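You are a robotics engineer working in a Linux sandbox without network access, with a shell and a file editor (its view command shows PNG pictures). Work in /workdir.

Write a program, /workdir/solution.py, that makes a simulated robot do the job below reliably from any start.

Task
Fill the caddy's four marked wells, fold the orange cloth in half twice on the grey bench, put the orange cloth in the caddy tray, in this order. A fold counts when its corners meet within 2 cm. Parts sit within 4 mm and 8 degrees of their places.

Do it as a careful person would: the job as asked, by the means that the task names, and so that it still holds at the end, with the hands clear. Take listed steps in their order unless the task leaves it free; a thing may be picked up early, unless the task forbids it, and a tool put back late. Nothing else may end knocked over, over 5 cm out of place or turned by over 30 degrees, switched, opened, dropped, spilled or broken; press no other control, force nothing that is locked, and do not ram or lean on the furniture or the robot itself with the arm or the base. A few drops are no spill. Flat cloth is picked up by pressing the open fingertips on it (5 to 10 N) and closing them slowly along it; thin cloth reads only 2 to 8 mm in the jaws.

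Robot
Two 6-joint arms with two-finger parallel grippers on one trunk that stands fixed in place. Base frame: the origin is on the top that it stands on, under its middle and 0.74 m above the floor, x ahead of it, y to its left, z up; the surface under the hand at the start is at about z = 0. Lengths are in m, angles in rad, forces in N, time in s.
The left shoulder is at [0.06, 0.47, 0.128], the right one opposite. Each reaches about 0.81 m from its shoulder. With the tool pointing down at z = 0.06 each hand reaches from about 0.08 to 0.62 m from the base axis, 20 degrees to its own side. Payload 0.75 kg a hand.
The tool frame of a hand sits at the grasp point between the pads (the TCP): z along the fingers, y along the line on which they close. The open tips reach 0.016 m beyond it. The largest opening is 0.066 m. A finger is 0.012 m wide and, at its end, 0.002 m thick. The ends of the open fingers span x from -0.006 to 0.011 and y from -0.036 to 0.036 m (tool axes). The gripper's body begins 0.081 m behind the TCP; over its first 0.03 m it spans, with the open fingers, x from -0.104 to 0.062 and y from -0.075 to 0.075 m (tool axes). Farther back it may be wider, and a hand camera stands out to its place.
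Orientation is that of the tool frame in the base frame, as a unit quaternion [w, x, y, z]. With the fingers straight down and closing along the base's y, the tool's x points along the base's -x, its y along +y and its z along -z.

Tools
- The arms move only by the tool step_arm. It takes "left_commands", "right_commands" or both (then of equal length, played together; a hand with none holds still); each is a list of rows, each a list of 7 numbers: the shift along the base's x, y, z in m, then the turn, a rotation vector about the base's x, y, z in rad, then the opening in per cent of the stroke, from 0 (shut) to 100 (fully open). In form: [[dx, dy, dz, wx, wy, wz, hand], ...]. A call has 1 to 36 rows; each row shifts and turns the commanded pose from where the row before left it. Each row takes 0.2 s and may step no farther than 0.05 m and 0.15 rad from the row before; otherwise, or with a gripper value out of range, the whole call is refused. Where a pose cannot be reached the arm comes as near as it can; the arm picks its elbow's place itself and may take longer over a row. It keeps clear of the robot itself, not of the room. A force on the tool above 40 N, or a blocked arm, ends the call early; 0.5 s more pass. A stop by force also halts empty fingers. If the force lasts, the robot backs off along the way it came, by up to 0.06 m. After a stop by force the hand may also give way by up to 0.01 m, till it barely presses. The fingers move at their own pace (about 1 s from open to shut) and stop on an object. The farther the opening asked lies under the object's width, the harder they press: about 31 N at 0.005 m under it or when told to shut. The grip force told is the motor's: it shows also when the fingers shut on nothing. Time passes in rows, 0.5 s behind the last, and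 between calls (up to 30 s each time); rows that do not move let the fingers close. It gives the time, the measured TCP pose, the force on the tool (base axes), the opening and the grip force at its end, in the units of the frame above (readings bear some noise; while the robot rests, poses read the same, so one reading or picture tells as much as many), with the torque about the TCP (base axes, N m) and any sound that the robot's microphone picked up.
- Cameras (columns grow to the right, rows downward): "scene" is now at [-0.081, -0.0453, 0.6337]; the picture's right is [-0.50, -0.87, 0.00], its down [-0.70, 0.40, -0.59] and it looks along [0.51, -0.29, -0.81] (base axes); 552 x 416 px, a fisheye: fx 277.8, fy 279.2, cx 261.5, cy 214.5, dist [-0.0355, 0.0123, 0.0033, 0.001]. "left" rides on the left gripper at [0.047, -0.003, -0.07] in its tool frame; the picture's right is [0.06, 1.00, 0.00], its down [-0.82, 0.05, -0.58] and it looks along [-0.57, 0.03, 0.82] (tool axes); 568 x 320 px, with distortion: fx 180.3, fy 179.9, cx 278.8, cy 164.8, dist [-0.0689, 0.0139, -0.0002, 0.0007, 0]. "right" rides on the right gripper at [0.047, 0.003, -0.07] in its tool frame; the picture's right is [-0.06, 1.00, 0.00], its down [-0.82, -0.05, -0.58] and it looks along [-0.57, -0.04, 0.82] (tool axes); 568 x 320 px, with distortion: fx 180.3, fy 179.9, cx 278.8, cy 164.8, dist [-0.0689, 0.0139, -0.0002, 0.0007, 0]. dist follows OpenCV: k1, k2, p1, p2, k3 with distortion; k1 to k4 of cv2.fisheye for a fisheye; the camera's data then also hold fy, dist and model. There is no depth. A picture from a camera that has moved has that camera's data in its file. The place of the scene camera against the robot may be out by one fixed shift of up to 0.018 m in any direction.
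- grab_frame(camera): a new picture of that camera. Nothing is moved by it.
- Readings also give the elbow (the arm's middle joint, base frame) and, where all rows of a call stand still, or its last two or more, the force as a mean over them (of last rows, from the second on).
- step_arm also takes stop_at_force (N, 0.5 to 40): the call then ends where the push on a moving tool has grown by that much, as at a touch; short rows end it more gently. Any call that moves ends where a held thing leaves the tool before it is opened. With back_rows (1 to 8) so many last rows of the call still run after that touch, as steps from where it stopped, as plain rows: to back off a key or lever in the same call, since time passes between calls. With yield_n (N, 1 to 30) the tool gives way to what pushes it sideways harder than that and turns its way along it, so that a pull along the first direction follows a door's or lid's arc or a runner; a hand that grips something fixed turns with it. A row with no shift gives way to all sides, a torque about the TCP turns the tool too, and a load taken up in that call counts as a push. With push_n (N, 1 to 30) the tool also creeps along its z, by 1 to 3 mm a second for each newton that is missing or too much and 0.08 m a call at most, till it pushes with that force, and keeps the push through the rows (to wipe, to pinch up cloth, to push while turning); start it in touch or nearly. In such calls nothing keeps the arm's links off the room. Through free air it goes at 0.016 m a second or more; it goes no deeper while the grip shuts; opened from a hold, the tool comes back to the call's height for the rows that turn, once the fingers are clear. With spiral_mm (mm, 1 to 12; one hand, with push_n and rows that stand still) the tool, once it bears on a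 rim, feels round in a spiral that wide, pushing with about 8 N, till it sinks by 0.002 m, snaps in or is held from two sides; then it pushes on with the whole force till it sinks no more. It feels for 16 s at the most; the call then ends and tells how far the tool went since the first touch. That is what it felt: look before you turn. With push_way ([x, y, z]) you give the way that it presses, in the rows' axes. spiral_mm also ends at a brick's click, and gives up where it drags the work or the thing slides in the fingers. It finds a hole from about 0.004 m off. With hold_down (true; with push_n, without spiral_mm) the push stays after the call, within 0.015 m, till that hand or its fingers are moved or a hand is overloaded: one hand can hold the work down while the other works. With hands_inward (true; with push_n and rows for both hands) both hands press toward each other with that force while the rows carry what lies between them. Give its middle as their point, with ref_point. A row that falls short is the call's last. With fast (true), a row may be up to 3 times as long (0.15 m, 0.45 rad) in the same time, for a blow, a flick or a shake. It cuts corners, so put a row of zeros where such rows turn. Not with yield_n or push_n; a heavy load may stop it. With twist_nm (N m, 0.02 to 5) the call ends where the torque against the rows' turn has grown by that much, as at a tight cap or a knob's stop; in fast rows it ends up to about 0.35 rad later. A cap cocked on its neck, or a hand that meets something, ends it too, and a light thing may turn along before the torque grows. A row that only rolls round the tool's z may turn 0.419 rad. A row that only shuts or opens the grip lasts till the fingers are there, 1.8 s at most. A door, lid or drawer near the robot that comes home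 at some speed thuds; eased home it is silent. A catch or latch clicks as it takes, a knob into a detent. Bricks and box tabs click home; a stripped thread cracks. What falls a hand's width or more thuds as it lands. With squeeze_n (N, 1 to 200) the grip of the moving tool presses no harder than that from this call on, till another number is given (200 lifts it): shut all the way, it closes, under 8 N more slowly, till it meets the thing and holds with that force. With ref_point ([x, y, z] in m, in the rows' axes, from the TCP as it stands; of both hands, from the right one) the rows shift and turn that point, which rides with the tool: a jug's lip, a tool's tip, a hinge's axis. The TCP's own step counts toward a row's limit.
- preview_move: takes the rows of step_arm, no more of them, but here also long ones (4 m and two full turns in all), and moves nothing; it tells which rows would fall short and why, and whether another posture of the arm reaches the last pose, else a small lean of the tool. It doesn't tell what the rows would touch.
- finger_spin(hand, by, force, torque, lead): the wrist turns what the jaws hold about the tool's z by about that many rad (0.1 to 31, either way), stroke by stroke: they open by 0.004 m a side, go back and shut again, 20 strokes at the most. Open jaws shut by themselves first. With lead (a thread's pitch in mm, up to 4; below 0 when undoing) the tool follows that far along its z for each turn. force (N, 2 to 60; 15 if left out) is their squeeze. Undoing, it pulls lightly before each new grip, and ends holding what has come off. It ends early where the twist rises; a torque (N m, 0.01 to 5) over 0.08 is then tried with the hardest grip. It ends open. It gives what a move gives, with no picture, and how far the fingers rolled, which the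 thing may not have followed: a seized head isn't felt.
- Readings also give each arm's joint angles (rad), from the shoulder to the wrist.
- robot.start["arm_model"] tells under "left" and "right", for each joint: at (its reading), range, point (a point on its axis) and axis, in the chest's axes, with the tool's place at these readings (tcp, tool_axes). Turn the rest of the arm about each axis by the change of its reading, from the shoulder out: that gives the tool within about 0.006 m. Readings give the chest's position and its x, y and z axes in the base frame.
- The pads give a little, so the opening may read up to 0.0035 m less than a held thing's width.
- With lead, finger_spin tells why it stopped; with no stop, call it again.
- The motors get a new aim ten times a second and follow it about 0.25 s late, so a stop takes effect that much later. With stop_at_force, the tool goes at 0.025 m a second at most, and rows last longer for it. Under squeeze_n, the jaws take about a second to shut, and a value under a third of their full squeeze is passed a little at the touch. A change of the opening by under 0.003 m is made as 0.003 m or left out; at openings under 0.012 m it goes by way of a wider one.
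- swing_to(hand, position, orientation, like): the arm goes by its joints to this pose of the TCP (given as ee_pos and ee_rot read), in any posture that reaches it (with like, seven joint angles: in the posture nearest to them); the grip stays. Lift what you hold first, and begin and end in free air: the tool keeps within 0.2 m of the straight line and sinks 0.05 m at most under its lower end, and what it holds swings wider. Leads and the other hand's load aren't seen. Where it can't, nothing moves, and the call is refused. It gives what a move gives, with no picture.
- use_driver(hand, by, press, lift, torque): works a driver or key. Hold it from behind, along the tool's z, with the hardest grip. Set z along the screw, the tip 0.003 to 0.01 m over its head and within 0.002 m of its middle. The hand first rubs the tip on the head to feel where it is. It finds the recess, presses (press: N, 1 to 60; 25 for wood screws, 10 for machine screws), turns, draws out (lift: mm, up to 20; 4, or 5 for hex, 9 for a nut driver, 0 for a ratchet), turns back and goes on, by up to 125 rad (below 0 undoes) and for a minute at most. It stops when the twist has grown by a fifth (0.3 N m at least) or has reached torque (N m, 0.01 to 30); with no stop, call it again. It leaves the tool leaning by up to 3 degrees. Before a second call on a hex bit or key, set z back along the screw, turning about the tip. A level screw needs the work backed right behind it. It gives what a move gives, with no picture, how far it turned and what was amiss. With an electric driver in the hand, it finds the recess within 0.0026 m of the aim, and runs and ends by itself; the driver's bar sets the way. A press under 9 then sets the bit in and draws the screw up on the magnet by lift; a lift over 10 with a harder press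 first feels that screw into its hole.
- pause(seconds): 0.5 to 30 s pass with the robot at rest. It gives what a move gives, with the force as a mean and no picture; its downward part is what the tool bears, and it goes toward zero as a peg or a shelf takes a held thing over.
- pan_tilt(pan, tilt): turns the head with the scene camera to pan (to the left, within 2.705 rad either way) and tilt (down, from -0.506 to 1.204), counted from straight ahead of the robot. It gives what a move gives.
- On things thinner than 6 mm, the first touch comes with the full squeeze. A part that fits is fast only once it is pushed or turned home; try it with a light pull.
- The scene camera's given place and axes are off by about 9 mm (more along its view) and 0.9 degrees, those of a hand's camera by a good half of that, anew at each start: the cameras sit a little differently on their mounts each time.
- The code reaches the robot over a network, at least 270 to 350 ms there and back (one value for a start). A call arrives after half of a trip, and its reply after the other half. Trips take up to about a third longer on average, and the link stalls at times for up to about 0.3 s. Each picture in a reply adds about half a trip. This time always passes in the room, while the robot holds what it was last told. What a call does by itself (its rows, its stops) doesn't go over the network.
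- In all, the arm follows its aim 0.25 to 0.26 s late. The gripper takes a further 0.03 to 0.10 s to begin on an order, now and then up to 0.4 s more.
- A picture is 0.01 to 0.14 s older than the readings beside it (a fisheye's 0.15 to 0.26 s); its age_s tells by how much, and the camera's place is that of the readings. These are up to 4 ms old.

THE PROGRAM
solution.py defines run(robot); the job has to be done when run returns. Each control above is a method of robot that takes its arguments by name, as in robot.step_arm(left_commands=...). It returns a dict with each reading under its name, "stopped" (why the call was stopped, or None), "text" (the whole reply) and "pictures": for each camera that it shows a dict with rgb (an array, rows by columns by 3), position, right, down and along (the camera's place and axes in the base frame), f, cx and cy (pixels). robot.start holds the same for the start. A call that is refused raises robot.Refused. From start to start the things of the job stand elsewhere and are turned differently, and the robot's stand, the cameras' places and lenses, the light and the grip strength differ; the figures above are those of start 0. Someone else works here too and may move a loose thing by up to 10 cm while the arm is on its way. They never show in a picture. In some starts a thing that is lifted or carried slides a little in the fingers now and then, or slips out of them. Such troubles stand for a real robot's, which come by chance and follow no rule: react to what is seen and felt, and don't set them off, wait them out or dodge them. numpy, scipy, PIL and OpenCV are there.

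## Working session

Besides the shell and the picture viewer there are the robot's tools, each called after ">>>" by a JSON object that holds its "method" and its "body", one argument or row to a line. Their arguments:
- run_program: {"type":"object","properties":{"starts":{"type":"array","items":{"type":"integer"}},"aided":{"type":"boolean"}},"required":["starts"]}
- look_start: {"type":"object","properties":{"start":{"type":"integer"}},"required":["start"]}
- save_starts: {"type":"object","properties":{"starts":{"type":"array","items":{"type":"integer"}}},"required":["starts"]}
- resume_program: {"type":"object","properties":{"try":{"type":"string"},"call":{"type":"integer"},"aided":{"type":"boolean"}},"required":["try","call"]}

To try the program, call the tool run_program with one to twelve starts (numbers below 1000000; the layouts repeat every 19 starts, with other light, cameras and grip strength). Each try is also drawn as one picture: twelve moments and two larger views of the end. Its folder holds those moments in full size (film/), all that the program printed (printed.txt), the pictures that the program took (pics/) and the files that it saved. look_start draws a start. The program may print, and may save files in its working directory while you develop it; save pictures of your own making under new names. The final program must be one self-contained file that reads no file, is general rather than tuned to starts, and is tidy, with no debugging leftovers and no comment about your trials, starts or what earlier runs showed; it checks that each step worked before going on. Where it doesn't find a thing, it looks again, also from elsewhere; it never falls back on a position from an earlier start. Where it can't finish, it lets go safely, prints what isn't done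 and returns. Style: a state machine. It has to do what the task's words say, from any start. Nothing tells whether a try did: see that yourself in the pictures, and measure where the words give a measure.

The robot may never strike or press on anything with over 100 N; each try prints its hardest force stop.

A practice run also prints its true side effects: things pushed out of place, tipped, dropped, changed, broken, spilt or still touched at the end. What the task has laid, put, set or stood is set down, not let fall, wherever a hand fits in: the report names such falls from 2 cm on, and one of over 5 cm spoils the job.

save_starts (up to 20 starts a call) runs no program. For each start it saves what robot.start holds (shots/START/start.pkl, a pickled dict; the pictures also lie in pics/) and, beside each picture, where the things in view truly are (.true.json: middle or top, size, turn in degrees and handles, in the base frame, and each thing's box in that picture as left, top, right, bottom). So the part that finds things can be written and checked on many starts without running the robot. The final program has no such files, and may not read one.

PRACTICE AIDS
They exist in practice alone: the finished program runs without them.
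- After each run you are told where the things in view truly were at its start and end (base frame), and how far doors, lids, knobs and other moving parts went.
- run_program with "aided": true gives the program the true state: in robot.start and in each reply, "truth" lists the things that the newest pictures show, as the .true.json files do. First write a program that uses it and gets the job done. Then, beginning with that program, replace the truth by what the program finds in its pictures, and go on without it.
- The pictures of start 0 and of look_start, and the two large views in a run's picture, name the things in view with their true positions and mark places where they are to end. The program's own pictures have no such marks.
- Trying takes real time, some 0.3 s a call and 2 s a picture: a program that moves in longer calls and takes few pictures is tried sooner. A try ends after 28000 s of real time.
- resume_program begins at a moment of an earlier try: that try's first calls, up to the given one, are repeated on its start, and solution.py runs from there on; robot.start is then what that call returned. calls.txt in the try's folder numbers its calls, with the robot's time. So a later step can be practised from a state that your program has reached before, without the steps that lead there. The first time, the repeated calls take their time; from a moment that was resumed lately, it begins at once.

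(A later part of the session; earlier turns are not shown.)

```bash
cd /workdir; cp -r dev dev_083; wc -l dev/*.py; cat dev/p9_fold.py
```

```text
    28 dev/e1.py
    33 dev/e2.py
   116 dev/lib0.py
   232 dev/p1_base.py
   349 dev/p2_vision.py
   232 dev/p3_arms.py
    68 dev/p4_parts.py
   202 dev/p5_cloth.py
    46 dev/p7_dbg.py
   440 dev/p8_job.py
   602 dev/p9_fold.py
    30 dev/x_air.py
    53 dev/x_c.py
    42 dev/x_cr.py
    67 dev/x_d.py
    15 dev/x_drop.py
    65 dev/x_edge.py
    54 dev/x_fast.py
    87 dev/x_flip.py
   223 dev/x_fold.py
    36 dev/x_iron.py
    26 dev/x_lay.py
    38 dev/x_lev.py
    61 dev/x_mid.py
    48 dev/x_mid2.py
    48 dev/x_one.py
    42 dev/x_one2.py
    46 dev/x_one3.py
    31 dev/x_p2.py
    63 dev/x_pinch.py
    56 dev/x_rel.py
     9 dev/x_res.py
   112 dev/x_scoop.py
    47 dev/x_two.py
  3647 total
# ---------------------------------------------------------------- the cloth's part of the job

AHEAD, LEFT = way(0.0), way(np.pi / 2)
NEAR, MIDDLE, FAR = 0.15, 0.365, 0.62       # along the lane in which the cloth is worked
# Ways of the fingertips that hold the cloth, as distance from the lane's middle toward the robot and height:
# to hang it up, to lay its lower half down, and to lay all of it down.
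HANG = ((0.175, 0.31), (0.175, 0.29))
TRAIL = ((0.175, 0.27), (0.115, 0.24), (0.025, 0.215), (-0.075, 0.125), (-0.115, 0.11), (-0.075, 0.105))
SPREAD = ((-0.175, 0.31), (-0.175, 0.27), (-0.075, 0.22), (0.06, 0.07))
STOW = ((-0.12, 0.042), (-0.03, 0.04), (0.05, 0.025), (0.05, 0.014))     # the same from the tray's middle
CLOSING = np.linspace(JAWS, 0.0, 9)[1:]     # the openings of a pinch, row by row
CLOTH_TRIES = 24
LAYER = 0.001                               # the cloth's thickness under a fingertip

FLIP = ((0.03, 0.055), (0.0, 0.095), (0.07, 0.105))     # the same from the pinch, to raise half of the strip
# The last of the way, with the fingers' pitch; its slope sets where the crease forms.
LANDING = ((-0.06, 0.065, 0.15), (-0.025, 0.035, 0.3), (0.0, 0.016, PITCH))
GATHER = 0.004                              # how far a pinch draws a corner in
UNROLL = 0.023                              # how far a pinched edge unrolls from the fingertips
ASIDE = (-0.004, 0.003)                     # how far to the left of its place the top layer of each fold is held
VEER = 0.1                                  # how far the strip's stiff spine turns it as it is raised
PIN = 0.12                                  # with the jaws that slanted, only the inner fingertip presses on the cloth
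SPINE_BITE = 0.04                           # the width of the folded cloth that is gathered to carry it

Hold = namedtuple("Hold", "origin along span")      # both hands hold an edge across a track
Lead = namedtuple("Lead", "edge goal facing depth")     # to bring the edge of a folded cloth to a goal, facing a way


class Job(Wells):

    def __init__(self, robot):
        super().__init__(robot)
        self.tilts = {hand: [] for hand in HANDS}
        self.drift = np.zeros(3)        # where the hands find the cloth against where the scene camera has it
        self.lane = None
        self.outline = self.plans = self.lead = self.hold = self.insets = self.targets = None
        self.way_back = None            # the state that lays the held cloth down again after a setback
        self.creases = []               # for each fold made, the way that its crease faces
        self.drags = []                 # from where to where corners have been dragged since the cloth was lifted

    # ------------------------------------------------------------ seeing the cloth

    def see_cloth(self):
        """Takes the cloth's outline from the scene camera, and finds the strip of bench that has most room for it."""
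        view = self.overview()
        self.map_clutter(view, but_cloth=True)
        view.free = ~np.any([part.cover(view, pose, 0.01) for part, pose in self.parts.items()], 0)
        view.origin = view.origin + self.drift
        self.outline = Outline(view, np.array([0.36, 0.12, 0.0]), 0.36, 0.002)
        show(self.outline, self.outline.corners(), name="s")  #D
        self.clutter[:, :2] += self.drift[:2]
        self.correct_caddy()
        obstacles = self.obstacles()
        beside = obstacles[(obstacles[:, 0] > 0.15) & (obstacles[:, 0] < 0.54)]
        ys = np.arange(0.0, 0.17, 0.005)
        room = (np.abs(beside[:, 1] - ys[:, None]) - beside[:, 2]).min(1)
        self.lane = ys[np.argmax(np.minimum(room, 0.2) - 0.01 * ys)]
        log("lane", self.lane, room.max(), self.drift)  #D

    def see_corner(self, hand, corner, reach):
        """The corner as a hand's camera shows it, within reach of where it was expected."""
        outline = Outline(self.arms.look(hand), corner.tip, 0.11, 0.001)
        found = outline.corners(0.035) if corner.score > VAGUE else [
            corner._replace(tip=point) for point in outline.points[outline.seen]]
        found = [c for c in found if np.linalg.norm(c.tip - corner.tip) < reach and c.inward @ corner.inward > 0.7]
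        show(outline, found[:3], [corner.tip], "h")  #D
        if not found:
            raise Setback("the cloth's corner is not where it was")
        return max(found, key=lambda c: c.score - np.linalg.norm(c.tip - corner.tip) / reach)

    def sight(self, plans):
        """Looks at each hand's corner from two heights. How the corner seems to shift tells how the hand truly leans."""
        arms, sighted = self.arms, {}
        self.reach_for({hand: (pinch_at(plan)[0] + 0.1 * plan.axes[:, 2] / plan.axes[2, 2], plan.axes)
                        for hand, plan in plans.items()}, STROKE)
        far = {hand: plan._replace(corner=self.see_corner(hand, plan.corner, 0.05)) for hand, plan in plans.items()}
        heights = {hand: arms.pose[hand][0][2] for hand in plans}
        arms.move({hand: [(pinch_at(plan)[0] + 0.025 * UP, plan.axes)] for hand, plan in far.items()}, 0.025, 1.0)
        for hand, (cost, before, axes) in far.items():
            corner = self.see_corner(hand, before, 0.02)
            slope = (before.tip - corner.tip) / (heights[hand] - arms.pose[hand][0][2])
            across = axes[:, 1] @ turn(outward(hand, corner.tip) * UP)
            if min(before.score, corner.score) > 0.4 and np.linalg.norm(slope) < 0.15:
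                self.tilts[hand].append((across, slope @ axes[:, 1]))
            tilt = self.tilt(hand, corner.tip, axes)
            log("corner", hand, round(before.score, 2), round(corner.score, 2), corner.tip, "off", (1000 * (corner.tip - plans[hand].corner.tip)).round(), "vis %.1f used %.1f" % (np.degrees(slope @ axes[:, 1]), np.degrees(tilt @ axes[:, 1])), "true", near_truth(corner.tip))  #D
            corner = corner._replace(tip=corner.tip - 0.025 * tilt)
            sighted[hand] = Pinch(cost, corner, turn(np.cross(tilt, UP)) @ axes)
        self.drift += 0.5 * np.mean([sighted[hand].corner.tip - plans[hand].corner.tip for hand in plans], 0)
        return sighted

    def tilt(self, hand, point, axes):
        """How a hand truly leans along the line of its jaws, from its sightings; later ones count more."""
        rows = np.array([np.r_[across[:2], slope] for across, slope in self.tilts[hand]]).reshape(-1, 3)
        rows = np.vstack([rows * 0.7 ** np.arange(len(rows))[::-1, None], 0.15 * np.eye(2, 3)])
        across = axes[:, 1] @ turn(outward(hand, point) * UP)
        return np.linalg.lstsq(rows[:, :2], rows[:, 2], rcond=None)[0] @ across[:2] * axes[:, 1]

    def see_targets(self, reach):
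        """Finds the corners of the lower half anew by their edges; tells whether those in full view are square."""
        along, offsets, square = self.aim_fold().along, [], True
        across = left_of(along)
        for hand, side in zip(HANDS, (1, -1)):
            target = self.targets[hand]
            outline = Outline(self.arms.look(hand), target, 0.11, 0.001)
            offsets.append([outline.beyond(target, along, side * across, reach),
                            side * outline.beyond(target, side * across, along, reach)])
            tip = target + offsets[-1] @ np.array([along, across])
            scores = [corner.score for corner in outline.corners(0.035) if np.linalg.norm(corner.tip - tip) < 0.03]
            square &= np.isnan(tip).any() or max(scores, default=0.0) > 0.15
            show(outline, outline.corners(0.035), [target, np.nan_to_num(tip)], "h"); log("EDGES", hand, (1000 * np.array(offsets[-1])).round(), np.round(scores, 2))  #D
        offsets = np.nan_to_num(np.where(np.isnan(offsets), offsets[::-1], offsets))
        self.targets = {hand: self.targets[hand] + offset @ [along, across] for hand, offset in zip(HANDS, offsets)}
        log("LOWER", int(square), [(c, near_truth(c)) for c in self.targets.values()])  #D
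        return square

    # ------------------------------------------------------------ handling the cloth

    def reach_for(self, goals, opening):
        """Takes each hand, its jaws that far open, to a pose over whatever stands between."""
        paths = {}
        for hand, goal in goals.items():
            self.arms.opening[hand] = opening
            poses = route(hand, self.arms.pose[hand], goal, hand_points(STROKE), self.obstacles())
            paths[hand] = poses + poses[-1:] * (4 - len(poses))
        self.arms.move(paths, 0.045)

    def slide(self, paths, force):
        """Presses the fingertips on the cloth at each path's first pose and draws it along through the others."""
        arms = self.arms
        arms.move({hand: [(poses[0][0] + 0.009 * UP, poses[0][1])] for hand, poses in paths.items()}, 0.02, 1.0)
        arms.touch(paths, force)
        arms.move({hand: [(level(point, arms.aim[hand][0][2]), axes) for point, axes in poses[1:]]
                   for hand, poses in paths.items()}, 0.015, 0.0, push_n=force, push_way=[0, 0, -1])
        arms.aim.update({hand: arms.pose[hand] for hand in paths})
        arms.shift({hand: 0.08 * UP for hand in paths}, 0.03)

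    def open_out(self, outs, opening):
        """Opens fingers that rest on the cloth. The inner fingertip stays and pins all layers, the outer one moves out."""
        arms, turns = self.arms, {}
        T("pressed"); log("  tips", [arms.point(h, TIP) for h in HANDS], [round(arms.pose[h][1][2, 1] * np.sign(arms.pose[h][1][:, 1] @ o), 3) for h, o in outs.items()])  #D
        ramp = np.r_[0.0, 0.0, np.linspace(0.012, opening, 8)]
        for hand, out in outs.items():
            jaws = arms.pose[hand][1][:, 1]
            lack = np.clip(PIN - jaws[2] * np.sign(jaws @ out), -0.1, 0.1)
            turns[hand] = np.outer(np.arange(len(ramp)) == 0, lack * np.cross(out, UP))
        arms.press({hand: np.maximum(ramp, arms.opening[hand]) for hand in outs}, 5, turns=turns,
                   shifts={hand: np.outer(np.diff(ramp, prepend=0.0) / 2, out) for hand, out in outs.items()})
        T("opened"); log("  tips", [arms.point(h, TIP) for h in HANDS], [round(arms.pose[h][1][2, 1] * np.sign(arms.pose[h][1][:, 1] @ o), 3) for h, o in outs.items()])  #D

    def iron(self, hold):
        """Strokes the kinks that the pinches have left out over the cloth's edge, and presses that edge flat."""
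        arms, (middle, out, span), twice = self.arms, hold, len(self.creases) == 2
        poses = abreast(middle - (0.028 if twice else 0.022) * out + 0.005 * twice * left_of(out), out, span + 0.024 + 0.008 * twice, -PIN)
        arms.opening.update({hand: 0.004 for hand in HANDS})
        arms.move({hand: [(tcp + height * UP, axes) for height in (0.05, 0.05, 0.05, 0.012)]
                   for hand, (tcp, axes) in poses.items()}, 0.02, 1.0)
        arms.touch(HANDS, 5)
        self.open_out({hand: out for hand in HANDS}, 0.046 if twice else 0.048)
        arms.press({hand: [arms.opening[hand]] * 4 for hand in HANDS}, 5,
                   turns={hand: np.outer([1, 1, 0, 0], (0.06 if twice else 0.11) * np.cross(UP, out)) for hand in HANDS})
        T("tamped"); log("  tips", [arms.point(h, TIP) for h in HANDS])  #D
        if twice:
            arms.shift({"right": 0.06 * UP}, 0.03)
            self.crimp("left", out)
        arms.shift({hand: 0.06 * UP for hand in HANDS[:2 - twice]}, 0.03)
        T("ironed"); [snap(arms.look(h), "w") for h in HANDS if V.get("snap")]  #D

    def crimp(self, hand, out):
        """Bends the cloth between the open fingertips into a ridge, which turns its curled edge down."""
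        arms = self.arms
        arms.level_jaws([hand], 6)
        T("levelled"); log("  tips", [arms.point(h, TIP) for h in HANDS])  #D
        CRIMP = V["crimp"][V["k"] % 2]; log("VARIANT crimp", CRIMP)  #D
        ramp = np.linspace(arms.opening[hand], arms.opening[hand] - CRIMP, 5)[1:]
        arms.press({hand: ramp}, 6, shifts={hand: np.tile(-CRIMP / 8 * out, (4, 1))})
        T("crimped"); log("  tips", [arms.point(h, TIP) for h in HANDS], arms.gap(hand)); snap(arms.look(hand), "w")  #D

    def pinch(self, poses, sweeps, layers):
        """Gathers an edge of so many layers. The inner fingertip pins it, and the outer one sweeps in along the bench."""
        arms = self.arms
        goals = {hand: tcp + 0.007 * UP for hand, (tcp, _) in poses.items()}
        arms.opening.update({hand: JAWS for hand in poses})
        arms.move({hand: [(goals[hand], axes)] for hand, (_, axes) in poses.items()}, 0.01, 1.0)
        arms.settle(goals, np.zeros(3), np.array([0.003, 0.003, 0.006]))
        arms.touch(poses, 7)
        arms.level_jaws(poses, 7)
        for hand in poses: log("touch", hand, (1000 * (arms.pose[hand][0] - poses[hand][0]) @ poses[hand][1]).round(1))  #D
        dips = np.diff(LAYER * layers / np.maximum(np.r_[JAWS, CLOSING - 0.008], 0.014))
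        for _ in range(4):
            rest = CLOSING < max(0.004, min(map(arms.gap, poses)) - 0.003)
            try:
                arms.press({hand: CLOSING[rest] for hand in poses}, 7,
                           shifts={hand: JAWS / 2 / len(CLOSING) * sweep for hand, sweep in sweeps.items()},
                           turns={hand: np.outer(dips[rest], np.cross(sweep, UP)) for hand, sweep in sweeps.items()})
                break
            except Setback:
                pass
        arms.grip({hand: 0.0 for hand in poses}, 2)
        for hand in poses: log("closed", hand, (1000 * (arms.pose[hand][0] - poses[hand][0]) @ poses[hand][1]).round(1), arms.gap(hand))  #D

    def pinch_edge(self, layers):
        """Pinches both ends of the planned edge and peels it off the bench; gives the pinches and their spots."""
        arms, plans = self.arms, self.sight(self.plans)
        T("before")  #D
        self.pinch({hand: pinch_at(plan) for hand, plan in plans.items()},
                   {hand: sweep_of(plan) for hand, plan in plans.items()}, layers)
        spots = {hand: level(arms.point(hand, TIP)) for hand in HANDS}
        self.insets = {hand: (spots[hand] - plan.corner.tip) @ facing(plan.axes) - GATHER for hand, plan in plans.items()}
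        arms.shift({hand: 0.035 * UP + 0.02 * sweep_of(plan) for hand, plan in plans.items()}, 0.015)
        T("peeled"); log("PINCH", round(1000 * np.linalg.norm(spots["left"] - spots["right"])), self.insets, [round(p.corner.score, 2) for p in plans.values()])  #D
< truncated lines 248-376 >
...25)
        whole = ripples and span + ripples > most - 0.004 * self.tries["lift"]
        flat = self.outline.area > (0.95 - 0.04 * self.tries["lift"]) * SIDE ** 2
        return self.lay_half if whole and flat else self.spread_cloth

    def spread_cloth(self):
        """Lays all of the hanging cloth down again."""
        origin, along, span = hold = self.hold
        self.carry_edge(hold, [((self.arms.point("left", TIP) - origin) @ along, 0.2), SPREAD[0]], 0.035, rest=6)
        self.carry_edge(hold, SPREAD[1:], 0.02)
        self.lay_edge(Hold(origin + 0.135 * along, along, span), LANDING[1:])
        return self.survey_cloth

    # ------------------------------------------------------------ folding

    def guess_targets(self, along, width):
        """Expects the corners of the lower half that far apart, half a side from the fingertips along a direction."""
        middle = level(np.mean([self.arms.point(hand, TIP) for hand in HANDS], 0)) + SIDE / 2 * along
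        self.targets = {hand: middle + side * width / 2 * left_of(along) for hand, side in zip(HANDS, (1, -1))}

    def lay_half(self):
        """Lays the hanging cloth's lower half on the bench, and looks whether its corners have come to lie flat."""
        self.carry_edge(self.hold, HANG, 0.035, rest=6)
        self.check_hold(HANDS)
        T("hang")  #D
        self.carry_edge(self.hold, TRAIL, 0.02)
        T("short"); log("  tips", [self.arms.point(h, TIP) for h in HANDS])  #D
        self.check_hold(HANDS)
        self.guess_targets(self.hold.along, SIDE)
        square = self.see_targets(0.06)
        square &= self.near_targets(LANDING[0], 0.045)
        return self.close_fold if square or self.tries["lift"] > 2 else self.spread_cloth

    def aim_fold(self):
        """The hold at whose origin the fingertips have to let go for the held corners to meet the lower ones.

        The strip may trail askew from the hands; these then have to arrive as their own mirror image."""
        (origin, along, span), (left, right) = self.hold, self.targets.values()
        if self.creases:
            along = way(np.clip(2 * bearing((left + right) / 2 - origin) - bearing(along), -0.27, 0.27))
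        else:
            along = unit(np.cross(right - left, UP))
        across = left_of(along)
        by_left = left - (self.insets["left"] + span / 2) * across
        by_right = right + (self.insets["right"] + span / 2) * across
        middle = by_left if self.creases else (by_left + by_right) / 2
        log("AIM", (1000 * middle).round(), round(np.degrees(bearing(along))))  #D
        return Hold(middle + ASIDE[len(self.creases)] * across - UNROLL * along, along, span)

    def near_targets(self, station, reach):
        """Brings the held edge to a station on its way down, and looks at the lower half again, as it may slide."""
        distance, height, pitch = station
        self.carry_edge(self.aim_fold(), [(distance + 0.004 * len(self.creases), height, pitch)], 0.012, trust=1.0)
        T("high"); log("  tips", [self.arms.point(h, TIP) for h in HANDS])  #D
        self.check_hold(HANDS)
        return self.see_targets(reach)

    def close_fold(self):
        """Lays the held corners on those of the lower half."""
        self.near_targets(LANDING[1], 0.03)
        hold = self.aim_fold()
        self.creases.append(-hold.along)
        self.lay_edge(hold, LANDING[-1:])
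        T("FOLD%d" % len(self.creases)); [snap(self.arms.look(h), "w") for h in HANDS]  #D
        if V.get("stop") == len(self.creases): return None  #D
        return self.survey_cloth

    def lift_strip(self):
        """Takes the strip up by both corners of its near end, with both layers."""
        end = self.lead.edge
        along, poses = -end.out, abreast(end.middle, -end.out, END_SPAN)
        self.plans = {hand: Pinch(0.0, corner, poses[hand][1]) for hand, corner in zip(HANDS, (end.left, end.right))}
        plans, left, right = self.pinch_edge(2)
        self.hold, self.way_back = Hold((left + right) / 2, along, np.linalg.norm(left - right)), self.lay_strip
        self.carry_edge(self.hold, [(0.035, 0.045)], 0.02)
        T("up")  #D
        self.check_hold(HANDS)
        self.check_bare(plans["left"].corner)
        return self.raise_strip

    def lay_strip(self):
        """Takes the strip's end back down."""
        origin, along, span = self.hold
        self.lay_edge(Hold(origin - 0.01 * along, -along, span), [(-0.04, 0.05), (0.0, 0.016)])
        return self.survey_cloth

    def raise_strip(self):
        """Draws the strip toward the robot, raises its held half, and looks for its other end."""
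        origin, along, span = self.hold
        self.hold = Hold(origin + (NEAR - origin[0]) * along, along, span)
        self.carry_edge(self.hold, FLIP, 0.02)
        T("over"); log("  tips", [self.arms.point(h, TIP) for h in HANDS])  #D
        self.guess_targets(turn(VEER * UP) @ along, SIDE / 2 + 0.005)
        self.see_targets(0.05)
        self.near_targets(LANDING[0], 0.045)
        return self.close_fold

    # ------------------------------------------------------------ moving the folded cloth

    def course(self):
        """The places of the folded cloth's middle and the ways that its leading edge faces, from here to the goal."""
        edge, goal, facing_there, depth = self.lead
        angle, shares = np.clip(wrap(bearing(facing_there) - bearing(edge.out)), -1.9, 1.9), np.linspace(0, 1, 7)
        begin, end = edge.middle - depth / 2 * edge.out, goal - depth / 2 * facing_there
        log("TURN", round(np.degrees(angle)), begin, end)  #D
        self.creases = [turn(angle * UP) @ crease for crease in self.creases]
        return begin + np.outer(shares ** 1.5, end - begin), np.array([turn(s * angle * UP) @ edge.out for s in shares])

    def press_path(self, hand, spots, outs):
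        """The cost and poses of the best way for a hand to press on these spots, its jaws along these directions."""
        obstacles, options = self.obstacles(), []
        for flip, lean in product((np.pi / 2, -np.pi / 2), (0.0, 0.3, -0.3, 0.55, -0.55)):
            poses, costs = [], []
            for spot, out in zip(spots, outs):
                axes = tool_axes(bearing(out) + flip, lean)
                axes = turn(np.cross(self.tilt(hand, spot, axes), UP)) @ axes
                leant = within_reach(hand, spot - axes @ TIP, axes, 0.575)[1]
                poses.append((spot - leant @ TIP, leant))
                costs.append(min(room_cost(hand, *poses[-1], obstacles), 20) + 10 * np.linalg.norm(turn_between(axes, leant)))
            wraps = np.abs(np.diff([spin_of(hand, pose) for pose in poses])).max() > 3
            options.append((max(costs) + np.mean(costs) + 2 * lean ** 2 + 50 * wraps, poses))
        return min(options, key=first)

    def shove(self, paths, opening, force):
        self.reach_for({hand: (poses[0][0] + 0.06 * UP, poses[0][1]) for hand, poses in paths.items()}, opening)
        self.slide(paths, force)

    def turn_strip(self):
        """Presses on the strip near both ends, and slides and turns it as a whole, keeping it taut."""
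        (spots, outs), options = self.course(), []
        ends = np.linspace(0.092, 0.096, len(outs))[:, None] * outs
        for side in (1, -1):
            left, right = self.press_path("left", spots + side * ends, outs), self.press_path("right", spots - side * ends, outs)
            crossed = (side * outs[:, 1]).min() < -0.45 or not all(map(apart, left[1], right[1]))
            options.append((left[0] + right[0] + 50 * crossed, {"left": left[1], "right": right[1]}))
        log("  costs", [round(o[0], 1) for o in options])  #D
        self.shove(min(options, key=first)[1], 0.004, 6)
        return self.survey_cloth

    def turn_square(self):
        """Presses the open fingers on the middle of the folded cloth, and slides and turns it as a whole."""
        spots, outs = self.course()
        cost, poses, hand = min(((*self.press_path(hand, spots, outs), hand) for hand in HANDS), key=first)
        log("  cost", hand, round(cost, 1))  #D
        self.shove({hand: poses}, STROKE, 8)
        return self.survey_cloth

    def spine_pose(self, point, out):
        """The right hand's pose with the fingertips at a point and the jaws about along a direction, clear of the parts."""
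        obstacles, options = self.obstacles(), []
        for skew, lean in product((0.0, 0.2, 0.4), (0.0, 0.15, 0.3, 0.45, 0.6)):
            axes = tool_axes(bearing(out) + np.pi / 2 + skew, lean)
            axes = within_reach("right", point - axes @ TIP, axes, 0.57)[1]
            cost = min(room_cost("right", point - axes @ TIP, axes, obstacles[obstacles[:, 3] > 0.03]), 20)
            options.append((cost + 2 * lean ** 2 + 10 * skew ** 2 + 100 * axes[2, 1] ** 2, axes))
        cost, axes = min(options, key=first)
        log("  spine", round(cost, 1), round(np.degrees(lean_of(axes))), round(np.degrees(axes[2, 1])))  #D
        return point - axes @ TIP, axes

    def take_square(self):
        """Pinches the folded cloth by the middle of its spine. A thick roll in the jaws is the upper half alone."""
        arms, hand, edge = self.arms, "right", self.lead.edge
        bite = SPINE_BITE + 0.012 * min(self.tries["spine"], 1)
        self.tries["spine"] += 1
        tcp, axes = self.spine_pose(edge.middle, edge.out)
        self.reach_for({hand: (tcp + 0.08 * axes[:, 2] / axes[2, 2], axes)}, STROKE)
        outline = Outline(arms.look(hand), edge.middle, 0.16, 0.001)
        show(outline, outline.corners(), [edge.middle], "h")  #D
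        offsets = outline.points[outline.seen] - edge.middle
        spine = offsets[(np.abs(np.cross(edge.out, offsets)[:, 2]) < 0.03) & (np.abs(offsets @ edge.out) < 0.05)]
        if len(spine) < 10:
            raise Setback("the folded cloth is not where it was")
        spot = edge.middle + (np.median(spine @ edge.out) + JAWS / 2 - bite) * edge.out
        axes = turn(np.cross(self.tilt(hand, spot, axes), UP)) @ axes
        T("before")  #D
        self.pinch({hand: (spot - axes @ TIP, axes)}, {hand: -edge.out}, 4)
        arms.shift({hand: 0.03 * UP}, 0.015)
        T("pinched"); snap(arms.look(hand), "w")  #D
        self.check_hold([hand])
        if arms.gap(hand) > 0.0065 and self.tries["spine"] < 3:
            raise Setback("the lower half of the cloth has stayed behind")
        return self.stow_cloth

    def stow_cloth(self):
        """Draws the cloth over the tray's wall and sets it down beyond the middle, so that its tail comes in too."""
        arms, hand, pull = self.arms, "right", self.lead.facing
        tray = level(self.caddy.at(Caddy.TRAY))
        log("CARRY", tray, pull)  #D
        STOW = V["stow"][V["k"] // 2 % 2]; log("VARIANT stow", V["k"] // 2 % 2)  #D
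        for distance, height in STOW:
            arms.move({hand: [self.spine_pose(tray + distance * pull + height * UP, pull)]}, 0.012, 1.0)
            T("carry")  #D
        arms.work_jaws({hand: [0.01, 0.018, 0.026]}, {hand: np.tile(0.004 * pull, (3, 1))})
        arms.shift({hand: 0.12 * UP}, 0.03)
        T("STOWED")  #D
        return self.check_tray

    def check_tray(self):
        """From above, a cloth that lies in the tray has the caddy all round it. Any other is slid farther in."""
        arms, hand, tray = self.arms, "right", level(self.caddy.at(Caddy.TRAY))
        self.tries["tray"] += 1
        self.reach_for({hand: (tray + 0.17 * UP - 0.07 * AHEAD, tool_axes(0.0))}, STROKE)
        view = arms.look(hand)
        view.free &= ~np.any([part.cover(view, pose, 0.012) for part, pose in self.parts.items()], 0)
        outline = Outline(view, tray, 0.2, 0.001)
        snap(view, "w")  #D
        plan = outline.plan
        teal = plan.lay(view, view.mask("teal")) * plan.fill(self.caddy.outline(margin=0.04)) > 0.5
        rim = np.float32(hull(plan.points[teal] if teal.sum() > 2000 else self.caddy.outline()))
        outside = outline.points[[cv2.pointPolygonTest(rim, point[:2], True) < -0.002 for point in outline.points]]
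        log("TRAY", len(outside), outline.seen.mean().round(2), round(outline.area / SIDE ** 2, 2), outline.middle - tray, truth("caddy tray"), truth() and truth()["centre"]); T("END")  #D
        self.stowed = len(outside) < 4 and np.linalg.norm(outline.middle - tray) < 0.05
        if np.linalg.norm(outline.middle - tray) > 0.1:
            self.tries["tray"] = 0
            return self.survey_cloth
        if self.stowed or self.tries["tray"] > 3:
            return self.survey
        inward = unit(outline.middle - outside.mean(0)) if len(outside) else unit(tray - outline.middle)
        spots = [outline.middle + distance * inward + 0.006 * UP for distance in (0.01, 0.03)]
        self.shove({hand: [self.spine_pose(spot, self.lead.facing) for spot in spots]}, 0.02, 4)
        return self.check_tray

    # ------------------------------------------------------------ setbacks

    def free_cloth(self):
        """Lays down whatever of the cloth is still held, and lets go."""
        arms, way_back, self.way_back = self.arms, self.way_back, None
        if way_back:
            return way_back
        shut = [hand for hand in HANDS if arms.opening[hand] == 0]
        if shut:
            arms.move({hand: [(level(arms.pose[hand][0], 0.04), arms.pose[hand][1])] for hand in shut}, 0.02)
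            arms.grip({hand: 0.03 for hand in shut}, 3)
        arms.shift({hand: 0.06 * UP for hand in HANDS}, 0.03)
        return self.check_tray if self.tries["tray"] else self.survey_cloth

    def report(self):
        """Prints what is left undone."""
        undone = [f"the {part.name} is not in its well" for part in PARTS if part not in self.seated]
        undone += ["the cloth is not folded twice"] * (len(self.creases) < 2)
        undone += ["the cloth is not in the tray"] * (not self.stowed)
        print("Not done: " + "; ".join(undone) if undone else "Done.")

    def run(self, state=None):
        state = state or self.survey
        began = time.time()  #D
        while state and self.tries["setback"] < SETBACKS + 5:
            if time.time() - began > V.get("cap", 2300) and state == self.survey_cloth: break  #D
            log("== STATE", state.__name__, self.arms.reply["t"], self.move and self.move.part.name)  #D
            try:
                state = state()
            except (Setback, self.arms.robot.Refused) as setback:
                log("SETBACK", setback)  #D
                self.tries["setback"] += 1
                state = self.free_cloth if self.tries["cloth"] and self.held is None else self.recover
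        T("LAST")  #D
        self.report()


def run(robot):
    robot = Spy(robot)  #D
    V["k"] = min(V.get("ks", [(0, 0)]), key=lambda e: np.abs(np.r_[robot.start["left_ee_pos"], robot.start["right_ee_pos"]] - e[0]).sum())[1]  #D
    Job(robot).run()
```

```bash
cd /workdir; sed -n 195,345p dev/p9_fold.py
```

```text
                           turns={hand: np.outer(dips[rest], np.cross(sweep, UP)) for hand, sweep in sweeps.items()})
                break
            except Setback:
                pass
        arms.grip({hand: 0.0 for hand in poses}, 2)
        for hand in poses: log("closed", hand, (1000 * (arms.pose[hand][0] - poses[hand][0]) @ poses[hand][1]).round(1), arms.gap(hand))  #D

    def pinch_edge(self, layers):
        """Pinches both ends of the planned edge and peels it off the bench; gives the pinches and their spots."""
        arms, plans = self.arms, self.sight(self.plans)
        T("before")  #D
        self.pinch({hand: pinch_at(plan) for hand, plan in plans.items()},
                   {hand: sweep_of(plan) for hand, plan in plans.items()}, layers)
        spots = {hand: level(arms.point(hand, TIP)) for hand in HANDS}
        self.insets = {hand: (spots[hand] - plan.corner.tip) @ facing(plan.axes) - GATHER for hand, plan in plans.items()}
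        arms.shift({hand: 0.035 * UP + 0.02 * sweep_of(plan) for hand, plan in plans.items()}, 0.015)
        T("peeled"); log("PINCH", round(1000 * np.linalg.norm(spots["left"] - spots["right"])), self.insets, [round(p.corner.score, 2) for p in plans.values()])  #D
        try:
            self.check_hold(HANDS)
        except Setback:
            arms.shift({hand: -0.016 * UP - 0.03 * sweep_of(plan) for hand, plan in plans.items()}, 0.01)
            self.let_go({hand: -sweep_of(plan) for hand, plan in plans.items()})
            raise
        return plans, spots["left"], spots["right"]

    def check_hold(self, hands):
        for hand in hands: log("HOLD", hand, self.arms.gap(hand), self.arms.squeeze(hand), near_truth(self.arms.point(hand, TIP)))  #D
        if not all(self.arms.gap(hand) > 0.0006 and self.arms.squeeze(hand) > 2.5 for hand in hands):
            raise Setback("the cloth is not in the fingers")

    def check_bare(self, corner):
        """Looks whether a layer has stayed behind where the strip's open corner lay."""
        view, along = self.arms.look("left"), self.hold.along
        snap(view, "w")  #D
        spots = view.project([corner.tip + a * along + b * np.cross(along, UP)
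                              for a, b in product(np.linspace(0.0, 0.035, 8), np.linspace(0.0, 0.05, 9))])
        log("BARE", view.holds(view.mask("orange") & view.free, spots).mean(), view.holds(view.free, spots).mean())  #D
        if view.holds(view.mask("orange") & view.free, spots).mean() > 0.1:
            raise Setback("a layer of the cloth has stayed behind")

    def carry_edge(self, hold, stations, step, **options):
        """Takes the edge that both hands hold along a track, through stations of distance, height and any pitch."""
        origin, along, span = hold
        poses = [abreast(origin + distance * along + height * UP, along, span, *pitch) for distance, height, *pitch in stations]
        self.arms.move({hand: [pose[hand] for pose in poses] for hand in HANDS}, step, **options)

    def let_go(self, outs):
        """Opens each pinch and draws the fingers back; the outer one unrolls the cloth's edge as it goes."""
        arms, self.way_back = self.arms, None
        jaws = {hand: arms.aim[hand][1][:, 1] * np.sign(arms.aim[hand][1][:, 1] @ out) for hand, out in outs.items()}
        arms.work_jaws({hand: [0.012, 0.024, 0.036] for hand in outs},
                       {hand: np.tile(-0.002 * jaws[hand], (3, 1)) for hand in outs})
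        T("parted")  #D
        arms.shift({hand: 0.05 * np.cross(jaws[hand], np.cross(UP, out)) for hand, out in outs.items()}, 0.02)
        T("free"); [snap(self.arms.look(h), "w") for h in HANDS if V.get("snap")]  #D

    def lay_edge(self, hold, stations):
        """Brings the held edge down to a track's origin through these stations, lets it go and lays it flat."""
        arms = self.arms
        self.carry_edge(hold, stations, 0.01, trust=1.0)
        arms.settle({hand: tcp + axes @ TIP for hand, (tcp, axes) in arms.aim.items()}, TIP, np.array([0.003, 0.003, 0.004]), 2)
        T("down"); log("  tips", [self.arms.point(h, TIP) for h in HANDS], [self.arms.gap(h) for h in HANDS])  #D
        self.let_go({hand: hold.along for hand in HANDS})
        self.iron(hold)

    # ------------------------------------------------------------ deciding what the cloth needs

    def survey_cloth(self):
        self.tries["cloth"] += 1
        self.see_cloth()
        log("AREA", round(self.outline.area / SIDE ** 2, 2), len(self.creases), [(round(s.flaw), round(1000 * s.span)) for s in self.outline.sides()], [(round(float(e.flaw), 1), round(np.degrees(bearing(e.out)))) for e in self.outline.hems(9)[:2]]); T("survey")  #D
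        while self.creases and not self.outline.is_folded(len(self.creases)):
            log("UNDONE")  #D
            self.creases.pop()
        if self.tries["cloth"] > CLOTH_TRIES or self.tries["setback"] >= SETBACKS:
            return None
        return (self.judge_open, self.judge_strip, self.judge_square)[len(self.creases)]

    def judge_open(self):
        """A cloth that shows a whole side is taken up by it. Any other is dragged, or lifted by a part of a side."""
        dragged = len(self.drags) >= (1 if self.tries["lift"] else 3)
        for edge in self.outline.hems() + (self.outline.stretches()[:3] if dragged else []):
            self.plans = pinch_pair(edge, self.obstacles())
            if self.plans:
                log("PAIR", round(edge.flaw, 1), round(1000 * edge.span), round(np.degrees(bearing(edge.out))), [(round(p.cost, 1), round(np.degrees(bearing(facing(p.axes)))), round(np.degrees(lean_of(p.axes)))) for p in self.plans.values()])  #D
                return self.lift_cloth
        return self.drag_cloth

    def judge_strip(self):
        """The strip is folded away from the robot, with the first crease on the right."""
        end = max(self.outline.sides(), key=lambda side: side.out @ np.cross(self.creases[0], UP))
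        along, obstacles = -end.out, self.obstacles()
        goals = np.array([[0.21, self.lane + y, 0.0] for y in np.arange(-0.04, 0.06, 0.01)])
        costs = np.minimum([flip_cost(goal, AHEAD, obstacles) for goal in goals], 15)
        self.lead = Lead(end, goals[gaussian_filter1d(costs, 1.5, mode="nearest").argmin()], -AHEAD, SIDE)
        log("ENDCOST", flip_cost(end.middle, along, obstacles), end.middle, along, self.lead.goal, costs.min())  #D
        ready = along[0] > 0.95 and flip_cost(end.middle, along, obstacles) < costs.min() + 5
        return self.lift_strip if ready else self.turn_strip

    def judge_square(self):
        """The folded cloth is brought up beside the tray, with its spine, the first crease, ahead."""
        edge = max(self.outline.sides(), key=lambda side: side.out @ self.creases[0])
        pull = way(self.caddy.yaw) * -np.sign(self.caddy.axes[1, 0])
        self.lead = Lead(edge, level(self.caddy.at(Caddy.TRAY)) - 0.17 * pull, pull, SIDE / 2)
        ready = edge.out @ pull > 0.95 and np.linalg.norm(edge.middle - self.lead.goal) < 0.04
        return self.take_square if ready else self.turn_square

    # ------------------------------------------------------------ opening the cloth

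    def drag_cloth(self):
        """Drags a corner along the bench to an end of the lane, which draws the cloth open."""
        arms, hand, middle, options = self.arms, "left", self.outline.middle, []
        ends = [corner.tip for hem in self.outline.hems() for corner in (hem.left, hem.right)]
        for corner, far in product(self.outline.corners(), (False, True)):
            goal = np.array([FAR, self.lane, 0.0] if far else [NEAR, min(self.lane, 0.06), 0.0])
            gain = np.linalg.norm(goal - middle) - np.linalg.norm(corner.tip - middle)
            out = unit(corner.tip - middle) @ unit(goal - middle)
            useful = not self.drags if far else any(np.allclose(corner.tip, end) for end in ends)
            repeats = sum(np.linalg.norm(np.r_[corner.tip, goal] - drag) < 0.05 for drag in self.drags)
            cost = 2 * (1 - out) ** 2 - 5 * corner.score - 50 * min(gain, 0.15) - 4 * useful + 4 * repeats
            cost += 20 * (np.linalg.norm(goal - corner.tip) < (0.18 if far else 0.05))
            options.append((cost, corner, goal))
        _, corner, goal = min(options, key=first)
        self.drags.append(np.r_[corner.tip, goal])
        log("DRAG", round(corner.score, 2), corner.tip, goal)  #D
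        plan = Pinch(0.0, corner, tool_axes(outward(hand, corner.tip)))
        with suppress(Setback):
            plan = self.sight({hand: plan})[hand]
        spot = plan.corner.tip + 0.018 * plan.corner.inward - plan.axes @ TIP
        arms.opening[hand] = 0.004
        arms.move({hand: [(spot + 0.05 * UP, plan.axes)]}, 0.02, 1.0, rest=4)
        self.slide({hand: [(spot, plan.axes), (goal, plan.axes)]}, 5)
        return self.survey_cloth

    def lift_cloth(self):
        """Takes the open cloth up by an edge and draws that taut. Only a whole side of a flat cloth will do for the fold."""
        self.tries["lift"] += 1
        self.drags = []
        plans, left, right = self.pinch_edge(1)
        span, most = np.linalg.norm(left - right), SIDE - sum(self.insets.values()) - 0.003
        score = min(plan.corner.score for plan in plans.values())
        ripples = 0.0 if score <= VAGUE or span < most - 0.06 else 0.03 if score > 0.3 else 0.012
        self.hold = Hold(level([MIDDLE, self.lane]), -AHEAD, min(span + ripples, most))
        self.way_back = self.spread_cloth
        place = (left + right) / 2 + 0.06 * sweep_of(plans["left"])
        self.carry_edge(self.hold, [(np.clip(MIDDLE - place[0], -0.12, 0.12), 0.18)], 0.025)
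        whole = ripples and span + ripples > most - 0.004 * self.tries["lift"]
        flat = self.outline.area > (0.95 - 0.04 * self.tries["lift"]) * SIDE ** 2
        return self.lay_half if whole and flat else self.spread_cloth

    def spread_cloth(self):
```

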